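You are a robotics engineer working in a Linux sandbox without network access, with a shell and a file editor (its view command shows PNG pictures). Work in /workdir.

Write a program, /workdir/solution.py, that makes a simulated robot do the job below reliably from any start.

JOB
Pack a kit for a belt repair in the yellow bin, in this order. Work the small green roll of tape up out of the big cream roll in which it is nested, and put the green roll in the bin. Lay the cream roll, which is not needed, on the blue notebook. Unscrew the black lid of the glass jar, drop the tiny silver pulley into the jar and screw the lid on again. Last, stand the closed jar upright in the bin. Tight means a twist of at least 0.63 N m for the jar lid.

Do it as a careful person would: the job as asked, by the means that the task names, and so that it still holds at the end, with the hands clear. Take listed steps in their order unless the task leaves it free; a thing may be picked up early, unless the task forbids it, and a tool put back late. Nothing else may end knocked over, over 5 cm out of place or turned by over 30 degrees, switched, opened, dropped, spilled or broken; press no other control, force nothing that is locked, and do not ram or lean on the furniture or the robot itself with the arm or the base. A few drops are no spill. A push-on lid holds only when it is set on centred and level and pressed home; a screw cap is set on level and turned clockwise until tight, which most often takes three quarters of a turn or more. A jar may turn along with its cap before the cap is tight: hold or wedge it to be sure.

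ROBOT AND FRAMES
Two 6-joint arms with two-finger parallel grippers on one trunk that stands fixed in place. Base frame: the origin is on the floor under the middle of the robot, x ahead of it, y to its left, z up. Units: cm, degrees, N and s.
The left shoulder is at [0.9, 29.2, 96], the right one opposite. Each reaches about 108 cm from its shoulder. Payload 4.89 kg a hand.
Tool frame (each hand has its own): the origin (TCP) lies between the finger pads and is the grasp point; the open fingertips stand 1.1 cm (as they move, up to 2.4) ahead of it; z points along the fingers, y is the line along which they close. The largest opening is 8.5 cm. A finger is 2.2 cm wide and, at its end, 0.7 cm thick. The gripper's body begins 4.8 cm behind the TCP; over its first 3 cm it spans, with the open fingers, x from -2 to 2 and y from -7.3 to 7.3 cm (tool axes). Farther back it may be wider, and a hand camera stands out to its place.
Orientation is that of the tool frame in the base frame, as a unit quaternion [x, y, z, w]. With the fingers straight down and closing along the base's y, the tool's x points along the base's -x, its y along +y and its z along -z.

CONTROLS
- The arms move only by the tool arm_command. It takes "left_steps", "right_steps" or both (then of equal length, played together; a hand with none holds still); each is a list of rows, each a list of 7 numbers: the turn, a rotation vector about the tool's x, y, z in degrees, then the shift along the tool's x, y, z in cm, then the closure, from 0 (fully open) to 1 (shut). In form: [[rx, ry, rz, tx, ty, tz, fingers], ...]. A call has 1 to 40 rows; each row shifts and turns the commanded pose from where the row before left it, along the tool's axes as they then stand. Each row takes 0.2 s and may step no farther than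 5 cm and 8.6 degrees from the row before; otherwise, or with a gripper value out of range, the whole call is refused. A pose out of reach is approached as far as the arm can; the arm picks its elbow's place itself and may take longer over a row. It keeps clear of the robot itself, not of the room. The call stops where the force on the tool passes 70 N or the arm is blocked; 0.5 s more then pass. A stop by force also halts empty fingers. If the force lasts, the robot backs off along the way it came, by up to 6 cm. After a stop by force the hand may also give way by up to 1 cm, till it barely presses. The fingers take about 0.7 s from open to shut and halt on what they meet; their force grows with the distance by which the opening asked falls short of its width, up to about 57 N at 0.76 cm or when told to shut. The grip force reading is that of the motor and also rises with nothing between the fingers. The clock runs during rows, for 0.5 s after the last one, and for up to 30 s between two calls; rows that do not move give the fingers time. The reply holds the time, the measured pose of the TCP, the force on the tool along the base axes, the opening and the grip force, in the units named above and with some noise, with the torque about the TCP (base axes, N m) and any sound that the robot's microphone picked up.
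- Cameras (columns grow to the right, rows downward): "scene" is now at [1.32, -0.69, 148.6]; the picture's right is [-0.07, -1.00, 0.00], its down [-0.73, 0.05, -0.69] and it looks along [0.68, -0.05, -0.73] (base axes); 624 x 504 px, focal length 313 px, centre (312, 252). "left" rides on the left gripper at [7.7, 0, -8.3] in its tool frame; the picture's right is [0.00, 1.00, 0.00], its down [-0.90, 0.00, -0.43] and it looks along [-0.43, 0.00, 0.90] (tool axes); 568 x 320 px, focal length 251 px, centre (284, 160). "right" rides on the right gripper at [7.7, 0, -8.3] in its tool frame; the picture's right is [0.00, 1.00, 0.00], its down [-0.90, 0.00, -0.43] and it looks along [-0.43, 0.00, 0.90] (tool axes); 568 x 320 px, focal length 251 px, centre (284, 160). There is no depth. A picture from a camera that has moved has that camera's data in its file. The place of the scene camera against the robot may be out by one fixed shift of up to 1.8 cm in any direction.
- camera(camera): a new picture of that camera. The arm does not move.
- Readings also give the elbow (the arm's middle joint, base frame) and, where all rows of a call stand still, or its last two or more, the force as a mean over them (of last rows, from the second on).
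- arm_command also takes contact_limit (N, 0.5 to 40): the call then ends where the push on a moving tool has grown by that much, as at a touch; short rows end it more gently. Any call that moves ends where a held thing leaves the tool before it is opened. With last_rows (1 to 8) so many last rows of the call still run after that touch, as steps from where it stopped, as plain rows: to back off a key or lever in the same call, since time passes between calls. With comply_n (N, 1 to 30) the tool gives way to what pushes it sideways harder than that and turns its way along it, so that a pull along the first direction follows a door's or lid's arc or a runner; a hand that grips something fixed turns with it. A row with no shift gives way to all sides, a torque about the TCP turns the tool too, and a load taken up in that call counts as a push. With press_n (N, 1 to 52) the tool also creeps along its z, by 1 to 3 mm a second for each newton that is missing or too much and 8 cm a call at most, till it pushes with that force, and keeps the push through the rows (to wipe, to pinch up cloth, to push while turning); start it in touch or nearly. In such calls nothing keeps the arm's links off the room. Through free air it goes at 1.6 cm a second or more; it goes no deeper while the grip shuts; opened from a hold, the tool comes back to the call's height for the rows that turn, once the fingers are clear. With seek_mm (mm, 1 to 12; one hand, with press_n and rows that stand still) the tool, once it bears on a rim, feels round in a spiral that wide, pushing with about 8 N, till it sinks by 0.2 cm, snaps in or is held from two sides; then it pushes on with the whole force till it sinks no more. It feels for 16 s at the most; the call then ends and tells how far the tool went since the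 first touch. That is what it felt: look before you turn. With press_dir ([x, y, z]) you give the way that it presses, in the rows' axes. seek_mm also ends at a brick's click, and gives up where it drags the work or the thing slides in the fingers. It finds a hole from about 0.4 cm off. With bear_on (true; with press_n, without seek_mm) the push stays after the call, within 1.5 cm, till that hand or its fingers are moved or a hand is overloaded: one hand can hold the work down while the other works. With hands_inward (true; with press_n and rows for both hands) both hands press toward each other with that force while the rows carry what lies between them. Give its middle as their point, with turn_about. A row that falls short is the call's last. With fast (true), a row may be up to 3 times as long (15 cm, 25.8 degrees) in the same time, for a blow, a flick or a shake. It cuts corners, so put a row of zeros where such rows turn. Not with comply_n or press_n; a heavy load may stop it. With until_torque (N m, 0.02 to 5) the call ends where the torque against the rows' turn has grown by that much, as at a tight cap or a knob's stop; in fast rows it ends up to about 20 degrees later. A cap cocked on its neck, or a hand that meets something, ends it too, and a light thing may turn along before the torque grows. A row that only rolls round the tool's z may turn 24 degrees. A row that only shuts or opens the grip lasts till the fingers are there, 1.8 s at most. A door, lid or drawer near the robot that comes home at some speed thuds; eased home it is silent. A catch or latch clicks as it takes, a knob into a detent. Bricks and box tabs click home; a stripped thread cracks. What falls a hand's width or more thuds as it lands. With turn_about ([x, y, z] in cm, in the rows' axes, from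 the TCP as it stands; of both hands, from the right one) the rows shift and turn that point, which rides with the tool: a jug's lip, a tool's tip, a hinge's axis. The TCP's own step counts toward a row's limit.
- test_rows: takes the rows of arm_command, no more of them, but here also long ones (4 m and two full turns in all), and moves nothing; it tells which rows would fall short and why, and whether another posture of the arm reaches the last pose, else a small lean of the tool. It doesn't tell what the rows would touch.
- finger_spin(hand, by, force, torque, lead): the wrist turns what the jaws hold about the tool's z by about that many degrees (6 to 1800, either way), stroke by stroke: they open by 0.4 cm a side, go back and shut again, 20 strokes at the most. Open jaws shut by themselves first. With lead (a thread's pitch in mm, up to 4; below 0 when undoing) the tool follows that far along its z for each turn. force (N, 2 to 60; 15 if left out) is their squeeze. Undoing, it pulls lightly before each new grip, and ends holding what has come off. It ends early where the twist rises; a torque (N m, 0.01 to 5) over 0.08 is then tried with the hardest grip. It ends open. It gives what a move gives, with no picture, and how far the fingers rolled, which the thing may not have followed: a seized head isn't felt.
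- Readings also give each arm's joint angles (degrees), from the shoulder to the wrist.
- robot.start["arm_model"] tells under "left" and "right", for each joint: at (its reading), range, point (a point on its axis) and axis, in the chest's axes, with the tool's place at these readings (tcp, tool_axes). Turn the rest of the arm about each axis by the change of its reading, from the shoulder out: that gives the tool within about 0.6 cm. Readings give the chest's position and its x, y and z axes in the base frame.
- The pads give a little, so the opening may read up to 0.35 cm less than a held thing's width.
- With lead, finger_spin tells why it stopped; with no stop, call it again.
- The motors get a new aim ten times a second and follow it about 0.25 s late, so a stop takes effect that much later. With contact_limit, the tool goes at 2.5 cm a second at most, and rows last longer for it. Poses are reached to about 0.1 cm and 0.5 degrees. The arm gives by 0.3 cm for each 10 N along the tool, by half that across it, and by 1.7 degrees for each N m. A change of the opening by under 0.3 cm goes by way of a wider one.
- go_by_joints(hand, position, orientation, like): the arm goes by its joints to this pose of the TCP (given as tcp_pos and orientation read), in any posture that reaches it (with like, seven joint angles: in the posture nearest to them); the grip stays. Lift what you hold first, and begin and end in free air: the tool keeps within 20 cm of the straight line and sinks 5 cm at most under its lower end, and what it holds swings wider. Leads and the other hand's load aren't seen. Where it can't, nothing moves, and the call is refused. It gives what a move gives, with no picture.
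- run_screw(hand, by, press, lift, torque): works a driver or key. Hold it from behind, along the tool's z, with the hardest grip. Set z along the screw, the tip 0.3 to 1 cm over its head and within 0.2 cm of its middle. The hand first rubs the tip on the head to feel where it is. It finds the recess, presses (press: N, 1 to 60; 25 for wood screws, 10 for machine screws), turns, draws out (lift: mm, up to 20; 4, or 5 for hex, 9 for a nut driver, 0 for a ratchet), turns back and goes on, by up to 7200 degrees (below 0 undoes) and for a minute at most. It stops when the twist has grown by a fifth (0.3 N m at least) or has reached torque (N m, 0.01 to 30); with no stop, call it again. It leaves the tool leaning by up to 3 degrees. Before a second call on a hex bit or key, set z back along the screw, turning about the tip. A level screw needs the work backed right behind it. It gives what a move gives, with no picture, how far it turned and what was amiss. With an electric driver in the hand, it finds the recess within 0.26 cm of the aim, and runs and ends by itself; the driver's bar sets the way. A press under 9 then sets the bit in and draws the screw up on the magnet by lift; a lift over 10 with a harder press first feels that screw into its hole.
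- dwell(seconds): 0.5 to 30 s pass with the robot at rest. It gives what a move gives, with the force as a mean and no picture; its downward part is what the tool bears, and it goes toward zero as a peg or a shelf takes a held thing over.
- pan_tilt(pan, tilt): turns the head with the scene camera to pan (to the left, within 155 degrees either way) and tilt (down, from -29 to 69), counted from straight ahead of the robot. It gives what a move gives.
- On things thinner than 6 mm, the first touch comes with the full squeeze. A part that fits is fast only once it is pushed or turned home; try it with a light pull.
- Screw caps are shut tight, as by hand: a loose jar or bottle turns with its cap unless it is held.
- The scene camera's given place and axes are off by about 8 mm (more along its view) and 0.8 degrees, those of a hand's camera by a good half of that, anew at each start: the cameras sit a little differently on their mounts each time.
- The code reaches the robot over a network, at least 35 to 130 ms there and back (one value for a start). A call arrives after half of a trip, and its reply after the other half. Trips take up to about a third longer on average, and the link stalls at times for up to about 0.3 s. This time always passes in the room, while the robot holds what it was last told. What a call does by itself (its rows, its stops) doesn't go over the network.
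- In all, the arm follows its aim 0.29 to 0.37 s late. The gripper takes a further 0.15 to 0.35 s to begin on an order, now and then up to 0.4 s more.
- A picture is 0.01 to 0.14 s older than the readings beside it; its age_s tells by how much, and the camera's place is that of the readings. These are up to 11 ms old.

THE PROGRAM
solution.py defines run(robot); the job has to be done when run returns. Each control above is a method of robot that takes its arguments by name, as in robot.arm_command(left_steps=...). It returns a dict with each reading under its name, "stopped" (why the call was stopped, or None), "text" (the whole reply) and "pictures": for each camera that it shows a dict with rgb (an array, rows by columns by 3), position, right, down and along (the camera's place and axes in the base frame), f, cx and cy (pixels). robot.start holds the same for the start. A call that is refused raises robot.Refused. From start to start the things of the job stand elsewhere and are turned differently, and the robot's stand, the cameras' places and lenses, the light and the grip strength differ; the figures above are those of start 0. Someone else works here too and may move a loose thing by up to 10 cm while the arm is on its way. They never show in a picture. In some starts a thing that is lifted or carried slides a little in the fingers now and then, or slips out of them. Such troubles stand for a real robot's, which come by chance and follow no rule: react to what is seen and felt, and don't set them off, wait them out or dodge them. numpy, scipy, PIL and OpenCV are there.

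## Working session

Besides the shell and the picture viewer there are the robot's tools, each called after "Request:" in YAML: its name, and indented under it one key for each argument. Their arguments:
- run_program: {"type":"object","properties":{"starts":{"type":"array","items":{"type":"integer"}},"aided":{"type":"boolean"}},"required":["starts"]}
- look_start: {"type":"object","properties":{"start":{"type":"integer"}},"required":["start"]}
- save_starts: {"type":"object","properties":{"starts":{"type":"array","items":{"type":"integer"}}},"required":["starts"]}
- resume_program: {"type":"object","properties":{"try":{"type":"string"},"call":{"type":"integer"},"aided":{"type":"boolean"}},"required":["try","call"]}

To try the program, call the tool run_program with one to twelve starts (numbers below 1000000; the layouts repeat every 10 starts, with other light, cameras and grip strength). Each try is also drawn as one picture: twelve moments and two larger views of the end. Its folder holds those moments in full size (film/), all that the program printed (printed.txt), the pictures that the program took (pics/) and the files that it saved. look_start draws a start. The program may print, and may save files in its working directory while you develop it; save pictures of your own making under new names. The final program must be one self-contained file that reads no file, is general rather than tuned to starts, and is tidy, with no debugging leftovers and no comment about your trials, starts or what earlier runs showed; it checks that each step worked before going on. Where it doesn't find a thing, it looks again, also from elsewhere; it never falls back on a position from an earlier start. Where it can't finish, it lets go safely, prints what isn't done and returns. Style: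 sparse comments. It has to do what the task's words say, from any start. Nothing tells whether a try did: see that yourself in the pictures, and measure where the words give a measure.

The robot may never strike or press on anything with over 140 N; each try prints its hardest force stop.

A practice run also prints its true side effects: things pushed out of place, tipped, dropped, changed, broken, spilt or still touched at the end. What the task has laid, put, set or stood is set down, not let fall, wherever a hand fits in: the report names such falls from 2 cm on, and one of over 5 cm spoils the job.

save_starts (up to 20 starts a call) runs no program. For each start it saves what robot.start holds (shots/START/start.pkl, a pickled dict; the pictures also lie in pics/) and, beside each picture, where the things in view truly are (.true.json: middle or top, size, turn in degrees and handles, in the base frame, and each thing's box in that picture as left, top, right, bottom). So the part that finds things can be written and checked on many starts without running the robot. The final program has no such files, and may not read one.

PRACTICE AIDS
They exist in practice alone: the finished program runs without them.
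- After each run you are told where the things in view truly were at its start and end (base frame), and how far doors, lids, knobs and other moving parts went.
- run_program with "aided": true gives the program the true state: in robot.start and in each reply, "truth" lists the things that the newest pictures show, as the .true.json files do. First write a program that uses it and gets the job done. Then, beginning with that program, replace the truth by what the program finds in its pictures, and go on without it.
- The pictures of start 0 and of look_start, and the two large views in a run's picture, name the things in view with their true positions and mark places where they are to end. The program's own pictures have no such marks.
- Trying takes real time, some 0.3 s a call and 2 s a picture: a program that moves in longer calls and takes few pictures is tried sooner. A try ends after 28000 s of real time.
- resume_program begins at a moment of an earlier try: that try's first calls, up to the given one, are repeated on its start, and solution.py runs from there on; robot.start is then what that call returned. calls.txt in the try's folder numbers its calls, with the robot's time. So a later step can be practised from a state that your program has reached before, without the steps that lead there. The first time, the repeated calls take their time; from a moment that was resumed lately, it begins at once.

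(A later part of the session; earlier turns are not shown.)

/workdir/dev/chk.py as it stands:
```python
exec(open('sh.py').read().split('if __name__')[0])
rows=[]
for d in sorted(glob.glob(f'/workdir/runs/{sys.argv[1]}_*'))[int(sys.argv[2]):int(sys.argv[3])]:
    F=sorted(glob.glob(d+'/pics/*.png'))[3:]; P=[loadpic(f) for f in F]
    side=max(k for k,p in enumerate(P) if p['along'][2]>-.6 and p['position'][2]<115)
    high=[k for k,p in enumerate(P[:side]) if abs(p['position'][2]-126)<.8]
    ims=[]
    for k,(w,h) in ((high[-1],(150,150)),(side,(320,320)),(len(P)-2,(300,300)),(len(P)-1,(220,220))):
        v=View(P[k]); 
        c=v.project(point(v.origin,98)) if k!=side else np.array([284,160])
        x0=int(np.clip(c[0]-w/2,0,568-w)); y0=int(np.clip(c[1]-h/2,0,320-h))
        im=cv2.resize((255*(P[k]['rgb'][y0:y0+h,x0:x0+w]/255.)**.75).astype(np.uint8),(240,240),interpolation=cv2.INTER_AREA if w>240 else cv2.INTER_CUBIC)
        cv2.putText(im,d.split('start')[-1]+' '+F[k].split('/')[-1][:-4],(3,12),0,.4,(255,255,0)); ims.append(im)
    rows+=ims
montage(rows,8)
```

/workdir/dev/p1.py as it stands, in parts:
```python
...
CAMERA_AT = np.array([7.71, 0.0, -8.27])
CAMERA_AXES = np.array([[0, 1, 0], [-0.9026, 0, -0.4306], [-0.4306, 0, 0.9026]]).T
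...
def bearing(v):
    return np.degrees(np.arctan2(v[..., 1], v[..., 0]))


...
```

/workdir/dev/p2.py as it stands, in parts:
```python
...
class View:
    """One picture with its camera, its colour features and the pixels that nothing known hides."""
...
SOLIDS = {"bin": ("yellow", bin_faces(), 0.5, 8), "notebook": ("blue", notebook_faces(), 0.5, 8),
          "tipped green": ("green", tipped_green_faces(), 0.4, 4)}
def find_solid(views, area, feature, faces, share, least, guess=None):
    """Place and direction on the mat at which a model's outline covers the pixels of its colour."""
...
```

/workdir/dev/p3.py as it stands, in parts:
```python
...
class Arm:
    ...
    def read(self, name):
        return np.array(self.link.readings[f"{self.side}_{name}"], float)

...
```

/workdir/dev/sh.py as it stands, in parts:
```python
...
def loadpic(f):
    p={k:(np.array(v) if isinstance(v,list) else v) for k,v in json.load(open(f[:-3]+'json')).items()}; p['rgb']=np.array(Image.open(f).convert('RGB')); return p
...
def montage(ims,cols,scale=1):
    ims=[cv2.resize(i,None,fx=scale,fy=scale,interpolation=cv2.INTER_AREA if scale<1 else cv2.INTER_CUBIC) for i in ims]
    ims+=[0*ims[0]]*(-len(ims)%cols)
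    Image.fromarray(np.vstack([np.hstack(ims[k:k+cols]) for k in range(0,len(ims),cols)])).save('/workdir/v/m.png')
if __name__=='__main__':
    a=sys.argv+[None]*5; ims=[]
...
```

View /workdir/v/m.png

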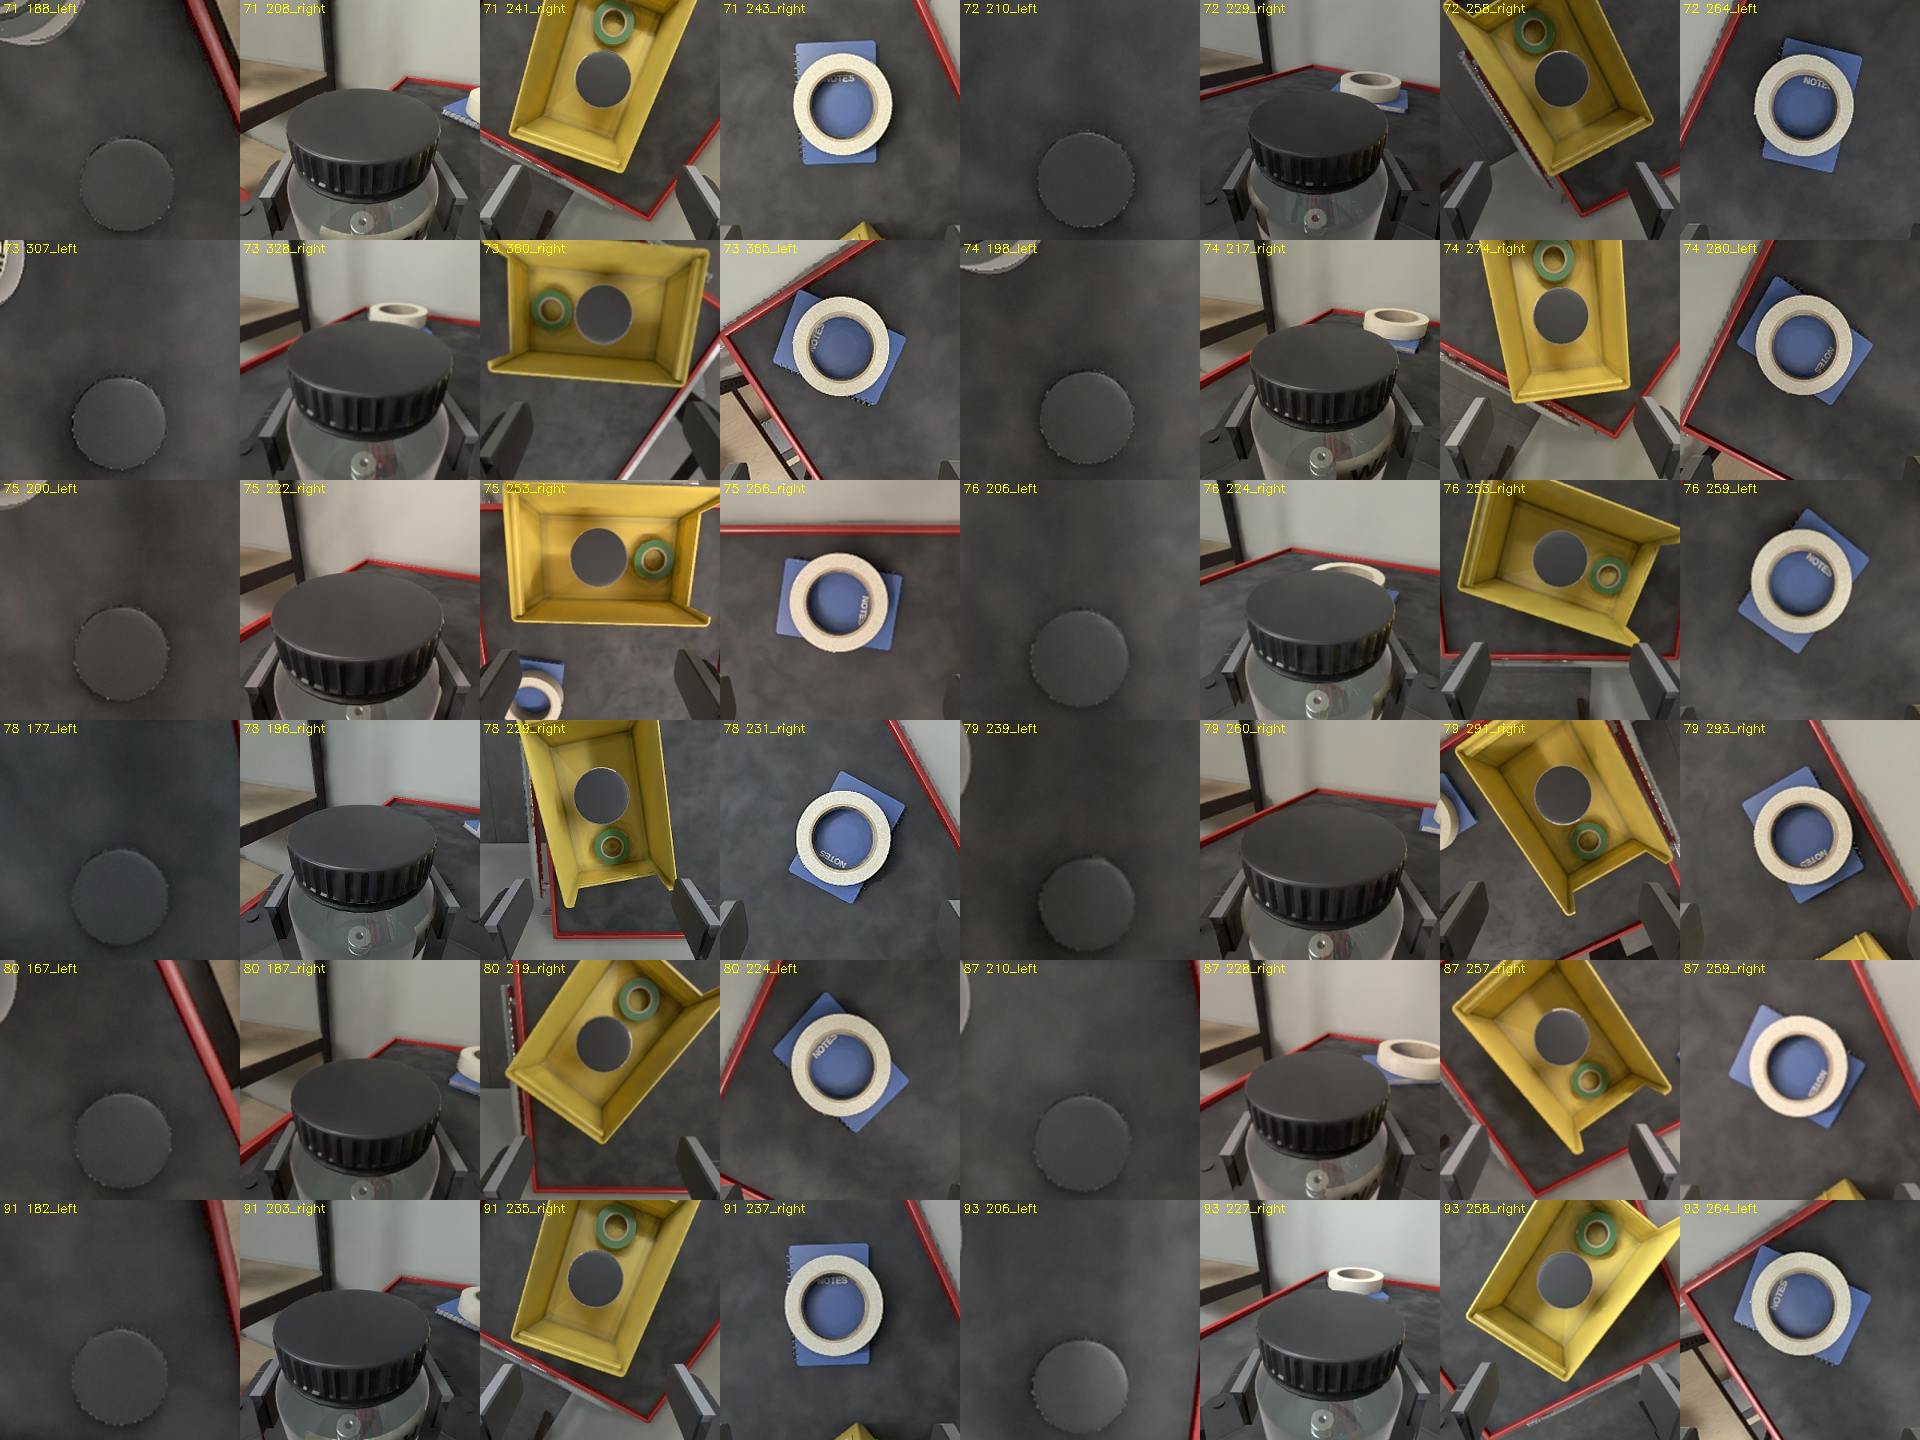

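```bash
cd /workdir/dev; python3 - <<'E'
exec(open('sh.py').read().split('if __name__')[0])
ims=[]
for run,names in (('028_start74',['228_right','240_right','241_left','244_right','253_right','274_right']),):
    for n in names:
        p=loadpic(f'/workdir/runs/{run}/pics/{n}.png'); im=(255*(p['rgb']/255.)**.75).astype(np.uint8)
        v=View(p); r=find_solid([v],np.array([[38,-30],[90,45.]]),*SOLIDS['bin'])
        print(n,p['position'],r)
        cv2.putText(im,run[-2:]+' '+n,(3,12),0,.4,(255,255,0)); ims.append(im)
montage(ims,3,.8)
E
for s in 71 73 76; do echo $s; grep -n "finger_spin" -A4 ../runs/028_start$s/calls.txt | tail -5 | cut -d- -f2- | tr '\n' ';'; echo; done
```

```text
228_right [ 44.73  20.93 132.17] (array([ 62.37, -17.76,  96.  ]), np.float64(126.5))
240_right [ 55.43 -14.91 125.48] None
241_left [ 25.32  40.89 142.97] (array([ 62.76, -11.5 ,  96.  ]), np.float64(132.5))
244_right [ 55.61 -15.27 121.55] None
253_right [ 62.21 -12.63 131.91] (array([ 61.69, -12.08,  96.  ]), np.float64(-52.25))
274_right [ 63.19 -14.1  132.03] (array([ 61.81, -12.1 ,  96.  ]), np.float64(-52.0))
71
166:166 474.9 s finger_spin;167 476.9 s arm_command;168 478.8 s arm_command;169 480.2 s arm_command;170 482.4 s arm_command;
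73
278:278 776.7 s finger_spin;279 778.9 s arm_command;280 781.0 s arm_command;281 782.5 s arm_command;282 784.7 s arm_command;
76
181:181 506.0 s finger_spin;182 508.2 s arm_command;183 510.3 s arm_command;184 511.8 s arm_command;185 513.9 s arm_command;
```

View /workdir/v/m.png

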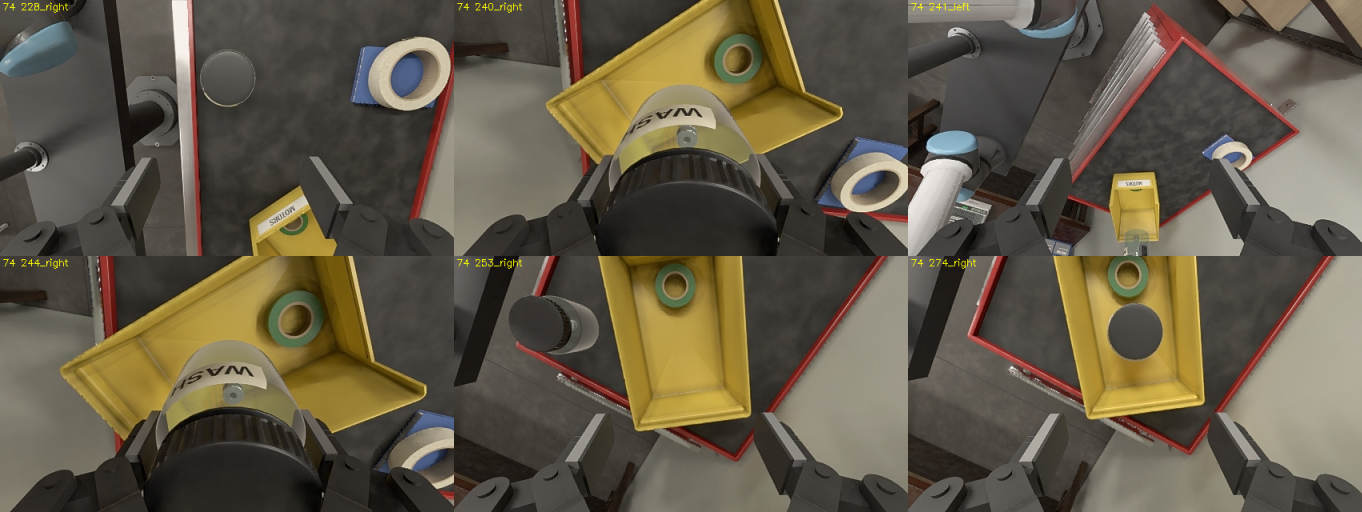

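```bash
cd /workdir/dev; python3 - <<'E'
exec(open('sh.py').read().split('if __name__')[0])
d='/workdir/runs/028_start74/pics/'
area=np.array([[38,-30],[90,45.]])
for f in sorted(glob.glob(d+'*.png'))[13:]:
    p=loadpic(f); v=View(p); r=find_solid([v],area,*SOLIDS['bin'])
    tool=v.given[1]@CAMERA_AXES.T; tcp=v.given[0]-tool@CAMERA_AT
    if r or int(f.split('/')[-1][:3])>225: print(f.split('/')[-1],'tcp',tcp,'yaw %.0f'%(bearing(tool[:,1])-90),r and (r[0][:2],round(float(r[1]),1)))
E
sed -n '186,206p' ../runs/028_start74/calls.txt | tr '\n' ';'
```

```text
037_left.png tcp [ 65.9   21.35 126.31] yaw 20 (array([ 61.59, -12.64]), -52.2)
044_right.png tcp [ 55.91 -10.38 126.34] yaw -20 (array([ 61.5 , -12.33]), -51.8)
046_right.png tcp [ 65.87 -16.6  126.33] yaw -20 (array([ 61.38, -12.5 ]), -50.8)
049_right.png tcp [ 52.     7.5  122.33] yaw -90 (array([ 61.06, -13.41]), 120.5)
052_right.png tcp [ 52.01  13.36 113.05] yaw 40 (array([ 60.48, -14.19]), 45.2)
070_right.png tcp [ 50.42   0.83 122.38] yaw -30 (array([ 61.98, -12.1 ]), 130.0)
073_right.png tcp [ 45.11   1.6  113.05] yaw -20 (array([ 61.89, -12.32]), 128.2)
084_left.png tcp [ 30.41  33.51 136.23] yaw -55 (array([ 62.53, -11.93]), 130.0)
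095_right.png tcp [ 60.78 -12.27 122.32] yaw -60 (array([ 61.82, -12.14]), -51.2)
097_right.png tcp [ 51.99   7.72 122.36] yaw -90 (array([ 61.12, -13.57]), 119.5)
103_left.png tcp [ 52.86  17.99 112.94] yaw -10 (array([ 61.88, -12.15]), 128.5)
114_right.png tcp [ 30.64 -33.66 136.17] yaw 51 (array([64.34, -9.25]), -140.0)
126_left.png tcp [ 58.24  32.97 122.33] yaw 0 (array([ 61.57, -12.3 ]), -52.2)
149_left.png tcp [ 50.55  21.09 122.24] yaw 0 (array([ 61.99, -12.13]), 129.0)
179_left.png tcp [ 60.98  14.98 117.04] yaw -10 (array([ 61.96, -12.5 ]), -53.0)
194_left.png tcp [ 50.67  20.91 117.02] yaw -0 (array([ 61.85, -12.32]), -51.0)
196_left.png tcp [ 64.08  27.85 122.19] yaw 30 (array([ 61.6 , -12.76]), 128.0)
198_left.png tcp [ 59.13  24.83 117.1 ] yaw -10 (array([ 61.84, -12.29]), -51.8)
205_left.png tcp [ 44.74  20.98 110.55] yaw -10 (array([ 61.84, -21.27]), 170.0)
228_right.png tcp [ 44.8   15.14 122.46] yaw -90 (array([ 62.37, -17.76]), 126.5)
230_right.png tcp [ 44.91  20.74 113.01] yaw 50 (array([ 53.15, -11.13]), 22.8)
240_right.png tcp [ 63.01 -13.8  117.17] yaw 8 None
241_left.png tcp [ 30.45  33.43 136.2 ] yaw -56 (array([ 62.76, -11.5 ]), 132.5)
244_right.png tcp [ 63.19 -13.9  113.27] yaw 10 None
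253_right.png tcp [ 65.14 -17.67 122.22] yaw -60 (array([ 61.69, -12.08]), -52.2)
255_right.png tcp [ 52.14 -20.81 122.37] yaw -0 (array([ 68.54, -13.98]), -150.5)
257_right.png tcp [ 46.1  -20.93 113.  ] yaw 10 (array([ 65.6 , -10.87]), 37.5)
266_right.png tcp [ 62.96 -13.65 117.35] yaw 8 None
267_left.png tcp [ 30.35  33.48 136.19] yaw -56 (array([ 62.19, -12.4 ]), 127.0)
274_right.png tcp [ 66.11 -19.08 122.31] yaw -60 (array([ 61.81, -12.1 ]), -52.0)
280_left.png tcp [ 71.9   26.1  122.21] yaw -240 (array([ 56.71, -12.93]), -138.2)
186 519.1 s go_by_joints;187 521.5 s arm_command;188 526.7 s arm_command;189 526.8 s camera;190 532.9 s arm_command;191 533.0 s camera;192 537.7 s arm_command;193 541.1 s arm_command;194 543.1 s arm_command;195 546.4 s arm_command;196 548.8 s arm_command;197 551.5 s arm_command;198 555.7 s arm_command;199 557.7 s arm_command;200 557.8 s camera;201 558.0 s camera;202 560.9 s arm_command;203 563.6 s arm_command;204 563.7 s camera;205 566.9 s arm_command;206 570.0 s arm_command;
```

```bash
cd /workdir; cat > solution.py <<'E'
import numpy as np
def run(robot):
    s = robot.start
    if s["right_tcp_pos"][2] > 110:
        print(s["right_tcp_pos"], s["right_ft_force"], s["right_opening"])
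        r = robot.dwell(seconds=1); print(r["right_tcp_pos"], r["right_ft_force"], r["right_opening"])
        print(s["text"][:700])
        return
    print("after tightening:", s["left_wrist_torque"], s["stopped"])
    robot.arm_command(left_steps=[[0]*6+[0]])
    zero = robot.dwell(seconds=1)["left_wrist_torque"][2]
    robot.arm_command(left_steps=[[0]*6+[1]])
    out = []
    for k in range(16):
        r = robot.arm_command(left_steps=[[0, 0, -0.4, 0, 0, 0, 1]])
        out.append(round(r["left_wrist_torque"][2] - zero, 2))
    print("undoing:", out)
E
```

```text
(no output)
```

Request:
resume_program:
  try: "028_start74"
  call: 203

```text
start 74: the program ran to its end; ended at 539 s after 19 calls; force stops 0; side effects: masking tape was let fall 3 cm into its place; picture: runs/029_start74/film.png
truly, at the start (base frame, cm): insulating tape middle [52.0, 13.5, 96.9], turned 180.0 degrees; parts bin middle [66.4, -9.8, 102.2], turned -142.0 degrees; masking tape middle [52.0, 13.5, 97.2], turned 180.0 degrees; notebook middle [74.8, 20.5, 96.6], turned 86.0 degrees; wash jar middle [52.4, 33.1, 100.9], turned 14.0 degrees; belt pulley middle [60.9, 15.1, 96.8], turned 166.0 degrees; jar lid middle [52.4, 33.1, 105.4], turned 14.0 degrees
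truly, at the end (base frame, cm): insulating tape middle [57.9, -7.1, 97.3], turned -157.0 degrees; parts bin middle [62.0, -12.6, 102.2], turned -142.0 degrees; masking tape middle [59.9, 17.2, 97.2], turned -173.0 degrees; notebook middle [74.8, 20.5, 96.6], turned 86.0 degrees; wash jar middle [52.4, 33.1, 100.9], turned 14.0 degrees; belt pulley middle [60.9, 15.1, 96.8], turned 166.0 degrees; motor bin top [62.0, -12.6, 96.4], turned -142.0 degrees; top tool chest drawer middle [51.7, 5.0, 87.2], slid to 0.0 (shut 0.0, open 37.5); second tool chest drawer middle [51.7, 5.0, 77.9], slid to 0.0 (shut 0.0, open 37.5); third tool chest drawer middle [51.7, 5.0, 68.5], slid to 0.0 (shut 0.0, open 37.5); jar lid middle [52.4, 33.1, 105.4], turned 14.0 degrees
truly, parts that move: top tool chest drawer slides from 0 (shut) to 375 (open) mm: 0 at the start, 0 to 0 on the way, 0 at the end; second tool chest drawer slides from 0 (shut) to 375 (open) mm: 0 at the start, 0 to 0 on the way, 0 at the end; third tool chest drawer slides from 0 (shut) to 375 (open) mm: 0 at the start, 0 to 0 on the way, 0 at the end; fourth tool chest drawer slides from 0 (shut) to 375 (open) mm: 0 at the start, 0 to 0 on the way, 0 at the end
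after tightening: [-0.01, 0.01, -0.01] None
undoing: [-0.04, -0.04, -0.05, -0.05, -0.03, -0.01, -0.01, -0.03, 0.02, -0.03, -0.01, -0.05, -0.08, -0.05, -0.02, -0.01]
```

Request:
resume_program:
  try: "028_start71"
  call: 168

```text
start 71: the program ran to its end; ended at 497 s after 19 calls; force stops 0; side effects: jar is still touched; jar/cap is still touched; picture: runs/030_start71/film.png
truly, at the start (base frame, cm): insulating tape middle [52.0, 1.3, 96.9], turned 180.0 degrees; parts bin middle [60.8, -23.1, 102.2], turned -170.0 degrees; masking tape middle [52.0, 1.3, 97.2], turned 180.0 degrees; notebook middle [69.9, 4.9, 96.6], turned -28.0 degrees; wash jar middle [46.2, 15.3, 100.9], turned -47.0 degrees; belt pulley middle [69.2, 20.4, 96.8], turned -27.0 degrees; jar lid middle [46.2, 15.3, 105.4], turned -47.0 degrees
truly, at the end (base frame, cm): insulating tape middle [59.3, -16.4, 97.3], turned 14.0 degrees; parts bin middle [60.8, -23.1, 102.2], turned -170.0 degrees; masking tape middle [70.6, 4.3, 98.4], turned 116.0 degrees; notebook middle [69.9, 4.9, 96.6], turned -28.0 degrees; wash jar middle [46.0, 15.2, 100.9], turned -46.0 degrees; belt pulley middle [45.7, 15.1, 97.2], turned 35.0 degrees; jar lid middle [46.0, 15.2, 105.4], turned -148.0 degrees; top tool chest drawer middle [51.7, -10.0, 87.2], slid to 0.0 (shut 0.0, open 37.5); second tool chest drawer middle [51.7, -10.0, 77.9], slid to 0.0 (shut 0.0, open 37.5); third tool chest drawer middle [51.7, -10.0, 68.5], slid to 0.0 (shut 0.0, open 37.5)
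truly, parts that move: top tool chest drawer slides from 0 (shut) to 375 (open) mm: 0 at the start, 0 to 0 on the way, 0 at the end; second tool chest drawer slides from 0 (shut) to 375 (open) mm: 0 at the start, 0 to 0 on the way, 0 at the end; third tool chest drawer slides from 0 (shut) to 375 (open) mm: 0 at the start, 0 to 0 on the way, 0 at the end; fourth tool chest drawer slides from 0 (shut) to 375 (open) mm: 0 at the start, 0 to 0 on the way, 0 at the end
after tightening: [0.04, 0.01, 0.08] stopped in row 6 (left hand): the torque grew by the amount asked; the commanded pose is now the measured one
undoing: [-0.06, -0.16, -0.13, -0.36, -0.44, -0.58, -0.76, -0.76, -0.81, -0.82, -0.85, -0.94, -1.01, -1.14, -1.15, -1.13]
```

Request:
resume_program:
  try: "028_start76"
  call: 183

```text
start 76: the program ran to its end; ended at 527 s after 19 calls; force stops 0; side effects: jar is still touched; jar/cap is still touched; picture: runs/031_start76/film.png
truly, at the start (base frame, cm): insulating tape middle [58.8, 13.3, 96.9], turned 180.0 degrees; parts bin middle [67.4, -10.5, 102.2], turned 72.0 degrees; masking tape middle [50.0, 10.3, 97.2], turned 180.0 degrees; notebook middle [71.1, 14.7, 96.6], turned 173.0 degrees; wash jar middle [57.4, 28.3, 100.9], turned 32.0 degrees; belt pulley middle [46.9, 24.9, 96.8], turned -145.0 degrees; motor bin top [67.4, -10.5, 96.4], turned 72.0 degrees; jar lid middle [57.4, 28.3, 105.4], turned 32.0 degrees
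truly, at the end (base frame, cm): insulating tape middle [74.5, -12.9, 97.3], turned 94.0 degrees; parts bin middle [67.4, -10.5, 102.2], turned 72.0 degrees; masking tape middle [71.0, 14.6, 98.4], turned 162.0 degrees; notebook middle [71.1, 14.7, 96.6], turned 173.0 degrees; wash jar middle [52.6, 9.0, 100.9], turned 15.0 degrees; belt pulley middle [52.7, 9.2, 97.2], turned -160.0 degrees; jar lid middle [52.6, 9.0, 105.4], turned -76.0 degrees; top tool chest drawer middle [56.7, 5.0, 87.2], slid to 0.0 (shut 0.0, open 37.5); second tool chest drawer middle [56.7, 5.0, 77.9], slid to 0.0 (shut 0.0, open 37.5); third tool chest drawer middle [56.7, 5.0, 68.5], slid to 0.0 (shut 0.0, open 37.5); fourth tool chest drawer middle [56.7, 5.0, 59.2], slid to 0.0 (shut 0.0, open 37.5)
truly, parts that move: top tool chest drawer slides from 0 (shut) to 375 (open) mm: 0 at the start, 0 to 0 on the way, 0 at the end; second tool chest drawer slides from 0 (shut) to 375 (open) mm: 0 at the start, 0 to 0 on the way, 0 at the end; third tool chest drawer slides from 0 (shut) to 375 (open) mm: 0 at the start, 0 to 0 on the way, 0 at the end; fourth tool chest drawer slides from 0 (shut) to 375 (open) mm: 0 at the start, 0 to 0 on the way, 0 at the end
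after tightening: [0.05, 0.0, 0.11] stopped in row 6 (left hand): the torque grew by the amount asked; the commanded pose is now the measured one
undoing: [-0.13, -0.31, -0.28, -0.43, -0.55, -0.7, -0.78, -0.86, -1.02, -1.1, -1.15, -1.21, -1.21, -1.2, -1.2, -1.26]
```

```bash
cd /workdir; cp dev/final_028.py solution.py; md5sum solution.py
```

```text
624bc6af8b809e29ddaee5952a286991  solution.py
```

```bash
cd /workdir; md5sum solution.py
```

```text
624bc6af8b809e29ddaee5952a286991  solution.py
```

Request:
run_program:
  starts: [100,211,322,433,544,655,766,877,988,1099,2345,3457]
  aided: false

```text
start 100: the program ran to its end; ended at 526 s after 189 calls; force stops 0; side effects: none; picture: runs/032_start100/film.png
truly, at the start (base frame, cm): insulating tape middle [53.7, 8.0, 96.9], turned -180.0 degrees; parts bin middle [53.6, -18.5, 102.2], turned -128.0 degrees; masking tape middle [45.0, 5.0, 97.2], turned -180.0 degrees; notebook middle [72.2, 12.7, 96.6], turned -105.0 degrees; wash jar middle [44.8, 22.1, 100.9], turned -155.0 degrees; belt pulley middle [50.6, 13.0, 96.8], turned 81.0 degrees; motor bin top [53.6, -18.5, 96.4], turned -128.0 degrees; jar lid middle [44.8, 22.1, 105.4], turned -156.0 degrees
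truly, at the end (base frame, cm): insulating tape middle [47.8, -14.4, 97.3], turned 161.0 degrees; parts bin middle [53.6, -18.5, 102.2], turned -128.0 degrees; masking tape middle [72.1, 12.3, 98.4], turned -166.0 degrees; notebook middle [72.2, 12.7, 96.6], turned -105.0 degrees; wash jar middle [54.8, -19.7, 101.3], turned 159.0 degrees; belt pulley middle [54.7, -19.5, 97.6], turned -153.0 degrees; motor bin top [53.6, -18.5, 96.4], turned -128.0 degrees; jar lid middle [54.8, -19.7, 105.8], turned 60.0 degrees
truly, parts that move: top tool chest drawer slides from 0 (shut) to 375 (open) mm: 0 at the start, 0 to 0 on the way, 0 at the end; second tool chest drawer slides from 0 (shut) to 375 (open) mm: 0 at the start, 0 to 0 on the way, 0 at the end; third tool chest drawer slides from 0 (shut) to 375 (open) mm: 0 at the start, 0 to 0 on the way, 0 at the end; fourth tool chest drawer slides from 0 (shut) to 375 (open) mm: 0 at the start, 0 to 0 on the way, 0 at the end
The kit is packed.

start 211: the program ran to its end; ended at 730 s after 272 calls; force stops 0; side effects: none; picture: runs/032_start211/film.png
truly, at the start (base frame, cm): insulating tape middle [52.0, 1.3, 96.9], turned -180.0 degrees; parts bin middle [60.8, -23.1, 102.2], turned -170.0 degrees; masking tape middle [52.0, 1.3, 97.2], turned -180.0 degrees; notebook middle [69.9, 4.9, 96.6], turned -28.0 degrees; wash jar middle [46.2, 15.3, 100.9], turned -47.0 degrees; belt pulley middle [69.2, 20.4, 96.8], turned -27.0 degrees; jar lid middle [46.2, 15.3, 105.4], turned -47.0 degrees; top tool chest drawer middle [51.7, -10.0, 87.2], slid to 0.0 (shut 0.0, open 37.5)
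truly, at the end (base frame, cm): parts bin middle [60.8, -23.1, 102.2], turned -170.0 degrees; masking tape middle [70.4, 4.6, 98.4], turned 111.0 degrees; notebook middle [69.9, 4.9, 96.6], turned -28.0 degrees; wash jar middle [62.0, -24.3, 101.3], turned -77.0 degrees; belt pulley middle [61.9, -24.2, 97.6], turned -19.0 degrees; motor bin top [60.8, -23.1, 96.4], turned -170.0 degrees; jar lid middle [62.0, -24.3, 105.8], turned -169.0 degrees
truly, parts that move: top tool chest drawer slides from 0 (shut) to 375 (open) mm: 0 at the start, 0 to 0 on the way, 0 at the end; second tool chest drawer slides from 0 (shut) to 375 (open) mm: 0 at the start, 0 to 0 on the way, 0 at the end; third tool chest drawer slides from 0 (shut) to 375 (open) mm: 0 at the start, 0 to 0 on the way, 0 at the end; fourth tool chest drawer slides from 0 (shut) to 375 (open) mm: 0 at the start, 0 to 0 on the way, 0 at the end
Trouble: the pulley left the fingers
Trouble: the fingers missed the pulley
Trouble: the pulley left the fingers
The kit is packed.

start 322: the program ran to its end; ended at 598 s after 222 calls; force stops 0; side effects: none; picture: runs/032_start322/film.png
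truly, at the start (base frame, cm): insulating tape middle [48.5, -9.9, 96.9], turned 180.0 degrees; parts bin middle [57.0, -23.8, 102.2], turned -90.0 degrees; masking tape middle [53.7, -0.8, 97.2], turned 180.0 degrees; notebook middle [71.7, 8.8, 96.6], turned -163.0 degrees; wash jar middle [65.9, 28.0, 100.9], turned -73.0 degrees; belt pulley middle [42.0, -14.7, 96.8], turned 26.0 degrees; motor bin top [57.0, -23.8, 96.4], turned -90.0 degrees; jar lid middle [65.9, 28.0, 105.4], turned -73.0 degrees
truly, at the end (base frame, cm): insulating tape middle [49.9, -23.9, 97.3], turned 82.0 degrees; parts bin middle [57.0, -23.8, 102.2], turned -90.0 degrees; masking tape middle [71.8, 8.7, 98.4], turned 128.0 degrees; notebook middle [71.7, 8.8, 96.6], turned -163.0 degrees; wash jar middle [58.4, -23.9, 101.3], turned -98.0 degrees; belt pulley middle [58.2, -24.1, 97.6], turned 72.0 degrees; motor bin top [57.0, -23.8, 96.4], turned -90.0 degrees; jar lid middle [58.4, -23.9, 105.8], turned 179.0 degrees
truly, parts that move: top tool chest drawer slides from 0 (shut) to 375 (open) mm: 0 at the start, 0 to 0 on the way, 0 at the end; second tool chest drawer slides from 0 (shut) to 375 (open) mm: 0 at the start, 0 to 0 on the way, 0 at the end; third tool chest drawer slides from 0 (shut) to 375 (open) mm: 0 at the start, 0 to 0 on the way, 0 at the end; fourth tool chest drawer slides from 0 (shut) to 375 (open) mm: 0 at the start, 0 to 0 on the way, 0 at the end
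The kit is packed.

start 433: the program ran to its end; ended at 617 s after 222 calls; force stops 0; side effects: none; picture: runs/032_start433/film.png
truly, at the start (base frame, cm): insulating tape middle [57.0, 14.1, 96.9], turned 180.0 degrees; parts bin middle [67.9, -12.6, 102.2], turned 115.0 degrees; masking tape middle [57.0, 14.1, 97.2], turned 180.0 degrees; notebook middle [80.0, 27.1, 96.6], turned -53.0 degrees; wash jar middle [49.7, 34.2, 100.9], turned 164.0 degrees; belt pulley middle [67.7, 15.7, 96.8], turned 109.0 degrees; motor bin top [67.9, -12.6, 96.4], turned 115.0 degrees; jar lid middle [49.7, 34.2, 105.4], turned 164.0 degrees
truly, at the end (base frame, cm): insulating tape middle [74.4, -9.7, 97.3], turned 114.0 degrees; parts bin middle [67.9, -12.6, 102.2], turned 115.0 degrees; masking tape middle [80.2, 26.8, 98.4], turned 146.0 degrees; notebook middle [80.0, 27.1, 96.6], turned -53.0 degrees; wash jar middle [66.6, -13.2, 101.3], turned 31.0 degrees
truly, parts that move: top tool chest drawer slides from 0 (shut) to 375 (open) mm: 0 at the start, 0 to 0 on the way, 0 at the end; second tool chest drawer slides from 0 (shut) to 375 (open) mm: 0 at the start, 0 to 0 on the way, 0 at the end; third tool chest drawer slides from 0 (shut) to 375 (open) mm: 0 at the start, 0 to 0 on the way, 0 at the end; fourth tool chest drawer slides from 0 (shut) to 375 (open) mm: 0 at the start, 0 to 0 on the way, 0 at the end
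The kit is packed.

start 544: the program ran to its end; ended at 598 s after 217 calls; force stops 0; side effects: none; picture: runs/032_start544/film.png
truly, at the start (base frame, cm): insulating tape middle [52.0, 13.5, 96.9], turned -180.0 degrees; parts bin middle [66.4, -9.8, 102.2], turned -142.0 degrees; masking tape middle [52.0, 13.5, 97.2], turned -180.0 degrees; notebook middle [74.8, 20.5, 96.6], turned 86.0 degrees; wash jar middle [52.4, 33.1, 100.9], turned 14.0 degrees; belt pulley middle [60.9, 15.1, 96.8], turned 166.0 degrees; motor bin top [66.4, -9.8, 96.4], turned -142.0 degrees; jar lid middle [52.4, 33.1, 105.4], turned 14.0 degrees; top tool chest drawer middle [51.7, 5.0, 87.2], slid to 0.0 (shut 0.0, open 37.5)
truly, at the end (base frame, cm): insulating tape middle [62.2, -4.1, 97.3], turned -160.0 degrees; parts bin middle [66.4, -9.8, 102.2], turned -142.0 degrees; masking tape middle [74.6, 20.9, 98.4], turned -169.0 degrees; notebook middle [74.8, 20.5, 96.6], turned 86.0 degrees; wash jar middle [67.4, -11.0, 101.3], turned -8.0 degrees
truly, parts that move: top tool chest drawer slides from 0 (shut) to 375 (open) mm: 0 at the start, 0 to 0 on the way, 0 at the end; second tool chest drawer slides from 0 (shut) to 375 (open) mm: 0 at the start, 0 to 0 on the way, 0 at the end; third tool chest drawer slides from 0 (shut) to 375 (open) mm: 0 at the start, 0 to 0 on the way, 0 at the end; fourth tool chest drawer slides from 0 (shut) to 375 (open) mm: 0 at the start, 0 to 0 on the way, 0 at the end
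The kit is packed.

start 655: the program ran to its end; ended at 624 s after 229 calls; force stops 0; side effects: none; picture: runs/032_start655/film.png
truly, at the start (base frame, cm): insulating tape middle [65.4, -6.8, 96.9], turned -180.0 degrees; parts bin middle [65.6, -30.2, 102.2], turned -92.0 degrees; masking tape middle [65.4, -6.1, 97.2], turned 180.0 degrees; notebook middle [80.1, -4.7, 96.6], turned 171.0 degrees; wash jar middle [65.3, 20.4, 100.9], turned 50.0 degrees; belt pulley middle [69.8, 8.8, 96.8], turned -82.0 degrees; motor bin top [65.6, -30.2, 96.4], turned -92.0 degrees; jar lid middle [65.3, 20.4, 105.4], turned 50.0 degrees
truly, at the end (base frame, cm): insulating tape middle [58.3, -30.0, 97.3], turned 92.0 degrees; parts bin middle [65.6, -30.2, 102.2], turned -92.0 degrees; masking tape middle [80.4, -4.5, 98.4], turned 106.0 degrees; notebook middle [80.1, -4.7, 96.6], turned 171.0 degrees; wash jar middle [67.0, -30.3, 101.3], turned 65.0 degrees; belt pulley middle [67.0, -30.3, 97.6], turned -35.0 degrees; motor bin top [65.6, -30.2, 96.4], turned -92.0 degrees
truly, parts that move: top tool chest drawer slides from 0 (shut) to 375 (open) mm: 0 at the start, 0 to 0 on the way, 0 at the end; second tool chest drawer slides from 0 (shut) to 375 (open) mm: 0 at the start, 0 to 0 on the way, 0 at the end; third tool chest drawer slides from 0 (shut) to 375 (open) mm: 0 at the start, 0 to 0 on the way, 0 at the end; fourth tool chest drawer slides from 0 (shut) to 375 (open) mm: 0 at the start, 0 to 0 on the way, 0 at the end
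The kit is packed.

start 766: the program ran to its end; ended at 581 s after 210 calls; force stops 0; side effects: none; picture: runs/032_start766/film.png
truly, at the start (base frame, cm): insulating tape middle [58.8, 13.3, 96.9], turned 180.0 degrees; parts bin middle [67.4, -10.5, 102.2], turned 72.0 degrees; masking tape middle [50.0, 10.3, 97.2], turned 180.0 degrees; notebook middle [71.1, 14.7, 96.6], turned 173.0 degrees; wash jar middle [57.4, 28.3, 100.9], turned 32.0 degrees; belt pulley middle [46.9, 24.9, 96.8], turned -145.0 degrees; motor bin top [67.4, -10.5, 96.4], turned 72.0 degrees; jar lid middle [57.4, 28.3, 105.4], turned 32.0 degrees
truly, at the end (base frame, cm): insulating tape middle [74.6, -12.7, 97.3], turned 91.0 degrees; parts bin middle [67.4, -10.5, 102.2], turned 72.0 degrees; masking tape middle [71.1, 14.7, 98.4], turned 164.0 degrees; notebook middle [71.1, 14.7, 96.6], turned 173.0 degrees; wash jar middle [66.2, -10.7, 101.3], turned 46.0 degrees
truly, parts that move: top tool chest drawer slides from 0 (shut) to 375 (open) mm: 0 at the start, 0 to 0 on the way, 0 at the end; second tool chest drawer slides from 0 (shut) to 375 (open) mm: 0 at the start, 0 to 0 on the way, 0 at the end; third tool chest drawer slides from 0 (shut) to 375 (open) mm: 0 at the start, 0 to 0 on the way, 0 at the end; fourth tool chest drawer slides from 0 (shut) to 375 (open) mm: 0 at the start, 0 to 0 on the way, 0 at the end
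The kit is packed.

start 877: the program ran to its end; ended at 579 s after 212 calls; force stops 0; side effects: none; picture: runs/032_start877/film.png
truly, at the start (base frame, cm): insulating tape middle [52.0, -0.6, 96.9], turned 180.0 degrees; parts bin middle [60.5, -22.9, 102.2], turned 98.0 degrees; masking tape middle [52.0, -0.6, 97.2], turned 180.0 degrees; notebook middle [72.4, 2.3, 96.6], turned -148.0 degrees; wash jar middle [60.2, 19.2, 100.9], turned 15.0 degrees; belt pulley middle [49.1, 16.1, 96.8], turned -77.0 degrees; motor bin top [60.5, -22.9, 96.4], turned 98.0 degrees; jar lid middle [60.2, 19.2, 105.4], turned 15.0 degrees; top tool chest drawer middle [51.7, -10.0, 87.2], slid to 0.0 (shut 0.0, open 37.5)
truly, at the end (base frame, cm): insulating tape middle [67.8, -21.9, 97.3], turned 142.0 degrees; parts bin middle [60.5, -22.9, 102.2], turned 98.0 degrees; masking tape middle [72.2, 2.2, 98.4], turned 104.0 degrees; notebook middle [72.4, 2.3, 96.6], turned -148.0 degrees; wash jar middle [59.0, -23.0, 101.3], turned -110.0 degrees; belt pulley middle [59.1, -22.9, 97.6], turned -109.0 degrees; motor bin top [60.5, -22.9, 96.4], turned 98.0 degrees; jar lid middle [59.0, -23.0, 105.8], turned 155.0 degrees
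truly, parts that move: top tool chest drawer slides from 0 (shut) to 375 (open) mm: 0 at the start, 0 to 0 on the way, 0 at the end; second tool chest drawer slides from 0 (shut) to 375 (open) mm: 0 at the start, 0 to 0 on the way, 0 at the end; third tool chest drawer slides from 0 (shut) to 375 (open) mm: 0 at the start, 0 to 0 on the way, 0 at the end; fourth tool chest drawer slides from 0 (shut) to 375 (open) mm: 0 at the start, 0 to 0 on the way, 0 at the end
The kit is packed.

start 988: the program ran to its end; ended at 551 s after 197 calls; force stops 0; side effects: none; picture: runs/032_start988/film.png
truly, at the start (base frame, cm): insulating tape middle [52.0, -14.8, 96.9], turned 179.0 degrees; parts bin middle [58.0, -28.6, 102.2], turned 100.0 degrees; masking tape middle [52.0, -6.0, 97.2], turned 180.0 degrees; notebook middle [71.9, 5.0, 96.6], turned 122.0 degrees; wash jar middle [60.0, 19.7, 100.9], turned 22.0 degrees; belt pulley middle [49.7, 7.1, 96.8], turned -76.0 degrees; motor bin top [58.0, -28.6, 96.4], turned 100.0 degrees; jar lid middle [60.0, 19.7, 105.4], turned 22.0 degrees; top tool chest drawer middle [51.7, -5.0, 87.2], slid to 0.0 (shut 0.0, open 37.5)
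truly, at the end (base frame, cm): insulating tape middle [65.0, -27.1, 97.3], turned -120.0 degrees; parts bin middle [58.0, -28.6, 102.2], turned 100.0 degrees; masking tape middle [71.7, 5.2, 98.4], turned 126.0 degrees; notebook middle [71.9, 5.0, 96.6], turned 122.0 degrees; wash jar middle [56.5, -28.8, 101.3], turned -106.0 degrees; belt pulley middle [56.5, -28.9, 97.6], turned -176.0 degrees; jar lid middle [56.5, -28.8, 105.8], turned 165.0 degrees
truly, parts that move: top tool chest drawer slides from 0 (shut) to 375 (open) mm: 0 at the start, 0 to 0 on the way, 0 at the end; second tool chest drawer slides from 0 (shut) to 375 (open) mm: 0 at the start, 0 to 0 on the way, 0 at the end; third tool chest drawer slides from 0 (shut) to 375 (open) mm: 0 at the start, 0 to 0 on the way, 0 at the end; fourth tool chest drawer slides from 0 (shut) to 375 (open) mm: 0 at the start, 0 to 0 on the way, 0 at the end
The kit is packed.

start 1099: the program ran to its end; ended at 632 s after 220 calls; force stops 0; side effects: none; picture: runs/032_start1099/film.png
truly, at the start (base frame, cm): insulating tape middle [65.3, 4.0, 96.9], turned -180.0 degrees; parts bin middle [71.3, -17.4, 102.2], turned -88.0 degrees; masking tape middle [64.6, 4.0, 97.2], turned 180.0 degrees; notebook middle [81.5, 5.0, 96.6], turned 180.0 degrees; wash jar middle [61.1, 26.9, 100.9], turned -134.0 degrees; belt pulley middle [51.0, 30.5, 96.8], turned -135.0 degrees; motor bin top [71.3, -17.4, 96.4], turned -88.0 degrees; jar lid middle [61.1, 26.9, 105.4], turned -134.0 degrees
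truly, at the end (base frame, cm): insulating tape middle [64.1, -17.5, 97.3], turned -95.0 degrees; parts bin middle [71.3, -17.4, 102.2], turned -88.0 degrees; masking tape middle [81.3, 5.2, 98.4], turned -113.0 degrees; notebook middle [81.5, 5.0, 96.6], turned 180.0 degrees; wash jar middle [72.9, -17.2, 101.3], turned -127.0 degrees; belt pulley middle [72.8, -17.3, 97.6], turned -168.0 degrees; motor bin top [71.3, -17.4, 96.4], turned -88.0 degrees
truly, parts that move: top tool chest drawer slides from 0 (shut) to 375 (open) mm: 0 at the start, 0 to 0 on the way, 0 at the end; second tool chest drawer slides from 0 (shut) to 375 (open) mm: 0 at the start, 0 to 0 on the way, 0 at the end; third tool chest drawer slides from 0 (shut) to 375 (open) mm: 0 at the start, 0 to 0 on the way, 0 at the end; fourth tool chest drawer slides from 0 (shut) to 375 (open) mm: 0 at the start, 0 to 0 on the way, 0 at the end
The kit is packed.

start 2345: the program ran to its end; ended at 603 s after 219 calls; force stops 0; side effects: none; picture: runs/032_start2345/film.png
truly, at the start (base frame, cm): insulating tape middle [65.4, -6.8, 96.9], turned -180.0 degrees; parts bin middle [65.6, -30.2, 102.2], turned -92.0 degrees; masking tape middle [65.4, -6.1, 97.2], turned 180.0 degrees; notebook middle [80.1, -4.7, 96.6], turned 171.0 degrees; wash jar middle [65.3, 20.4, 100.9], turned 50.0 degrees; belt pulley middle [69.8, 8.8, 96.8], turned -82.0 degrees; motor bin top [65.6, -30.2, 96.4], turned -92.0 degrees; jar lid middle [65.3, 20.4, 105.4], turned 50.0 degrees
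truly, at the end (base frame, cm): insulating tape middle [58.3, -30.2, 97.3], turned 89.0 degrees; parts bin middle [65.6, -30.2, 102.2], turned -92.0 degrees; masking tape middle [80.2, -4.7, 98.4], turned 110.0 degrees; notebook middle [80.1, -4.7, 96.6], turned 171.0 degrees; wash jar middle [67.1, -30.3, 101.3], turned 62.0 degrees; belt pulley middle [67.2, -30.3, 97.6], turned -38.0 degrees; motor bin top [65.6, -30.2, 96.4], turned -92.0 degrees
truly, parts that move: top tool chest drawer slides from 0 (shut) to 375 (open) mm: 0 at the start, 0 to 0 on the way, 0 at the end; second tool chest drawer slides from 0 (shut) to 375 (open) mm: 0 at the start, 0 to 0 on the way, 0 at the end; third tool chest drawer slides from 0 (shut) to 375 (open) mm: 0 at the start, 0 to 0 on the way, 0 at the end; fourth tool chest drawer slides from 0 (shut) to 375 (open) mm: 0 at the start, 0 to 0 on the way, 0 at the end
The kit is packed.

start 3457: the program ran to its end; ended at 682 s after 246 calls; force stops 0; side effects: none; picture: runs/032_start3457/film.png
truly, at the start (base frame, cm): insulating tape middle [52.0, -0.6, 96.9], turned -180.0 degrees; parts bin middle [60.5, -22.9, 102.2], turned 98.0 degrees; masking tape middle [52.0, -0.6, 97.2], turned -180.0 degrees; notebook middle [72.4, 2.3, 96.6], turned -148.0 degrees; wash jar middle [60.2, 19.3, 100.9], turned 15.0 degrees; belt pulley middle [49.1, 16.1, 96.8], turned -77.0 degrees; motor bin top [60.5, -22.9, 96.4], turned 98.0 degrees; jar lid middle [60.2, 19.3, 105.4], turned 15.0 degrees
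truly, at the end (base frame, cm): insulating tape middle [67.7, -22.1, 97.3], turned -52.0 degrees; parts bin middle [60.5, -22.9, 102.2], turned 98.0 degrees; masking tape middle [72.2, 2.3, 98.4], turned 104.0 degrees; notebook middle [72.4, 2.3, 96.6], turned -148.0 degrees; wash jar middle [59.0, -23.1, 101.3], turned -109.0 degrees; belt pulley middle [59.0, -22.8, 97.6], turned -95.0 degrees; motor bin top [60.5, -22.9, 96.4], turned 98.0 degrees; jar lid middle [59.0, -23.1, 105.8], turned 151.0 degrees
truly, parts that move: top tool chest drawer slides from 0 (shut) to 375 (open) mm: 0 at the start, 0 to 0 on the way, 0 at the end; second tool chest drawer slides from 0 (shut) to 375 (open) mm: 0 at the start, 0 to 0 on the way, 0 at the end; third tool chest drawer slides from 0 (shut) to 375 (open) mm: 0 at the start, 0 to 0 on the way, 0 at the end; fourth tool chest drawer slides from 0 (shut) to 375 (open) mm: 0 at the start, 0 to 0 on the way, 0 at the end
Trouble: the green left the fingers
The kit is packed.
```

```bash
cd /workdir; md5sum solution.py dev/final_028.py; cd dev; python3 chk.py 032 0 12; ls -la /workdir/v/m.png
```

```text
624bc6af8b809e29ddaee5952a286991  solution.py
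624bc6af8b809e29ddaee5952a286991  dev/final_028.py
-rw-r--r-- 1 agent agent 3196285 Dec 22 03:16 /workdir/v/m.png
```

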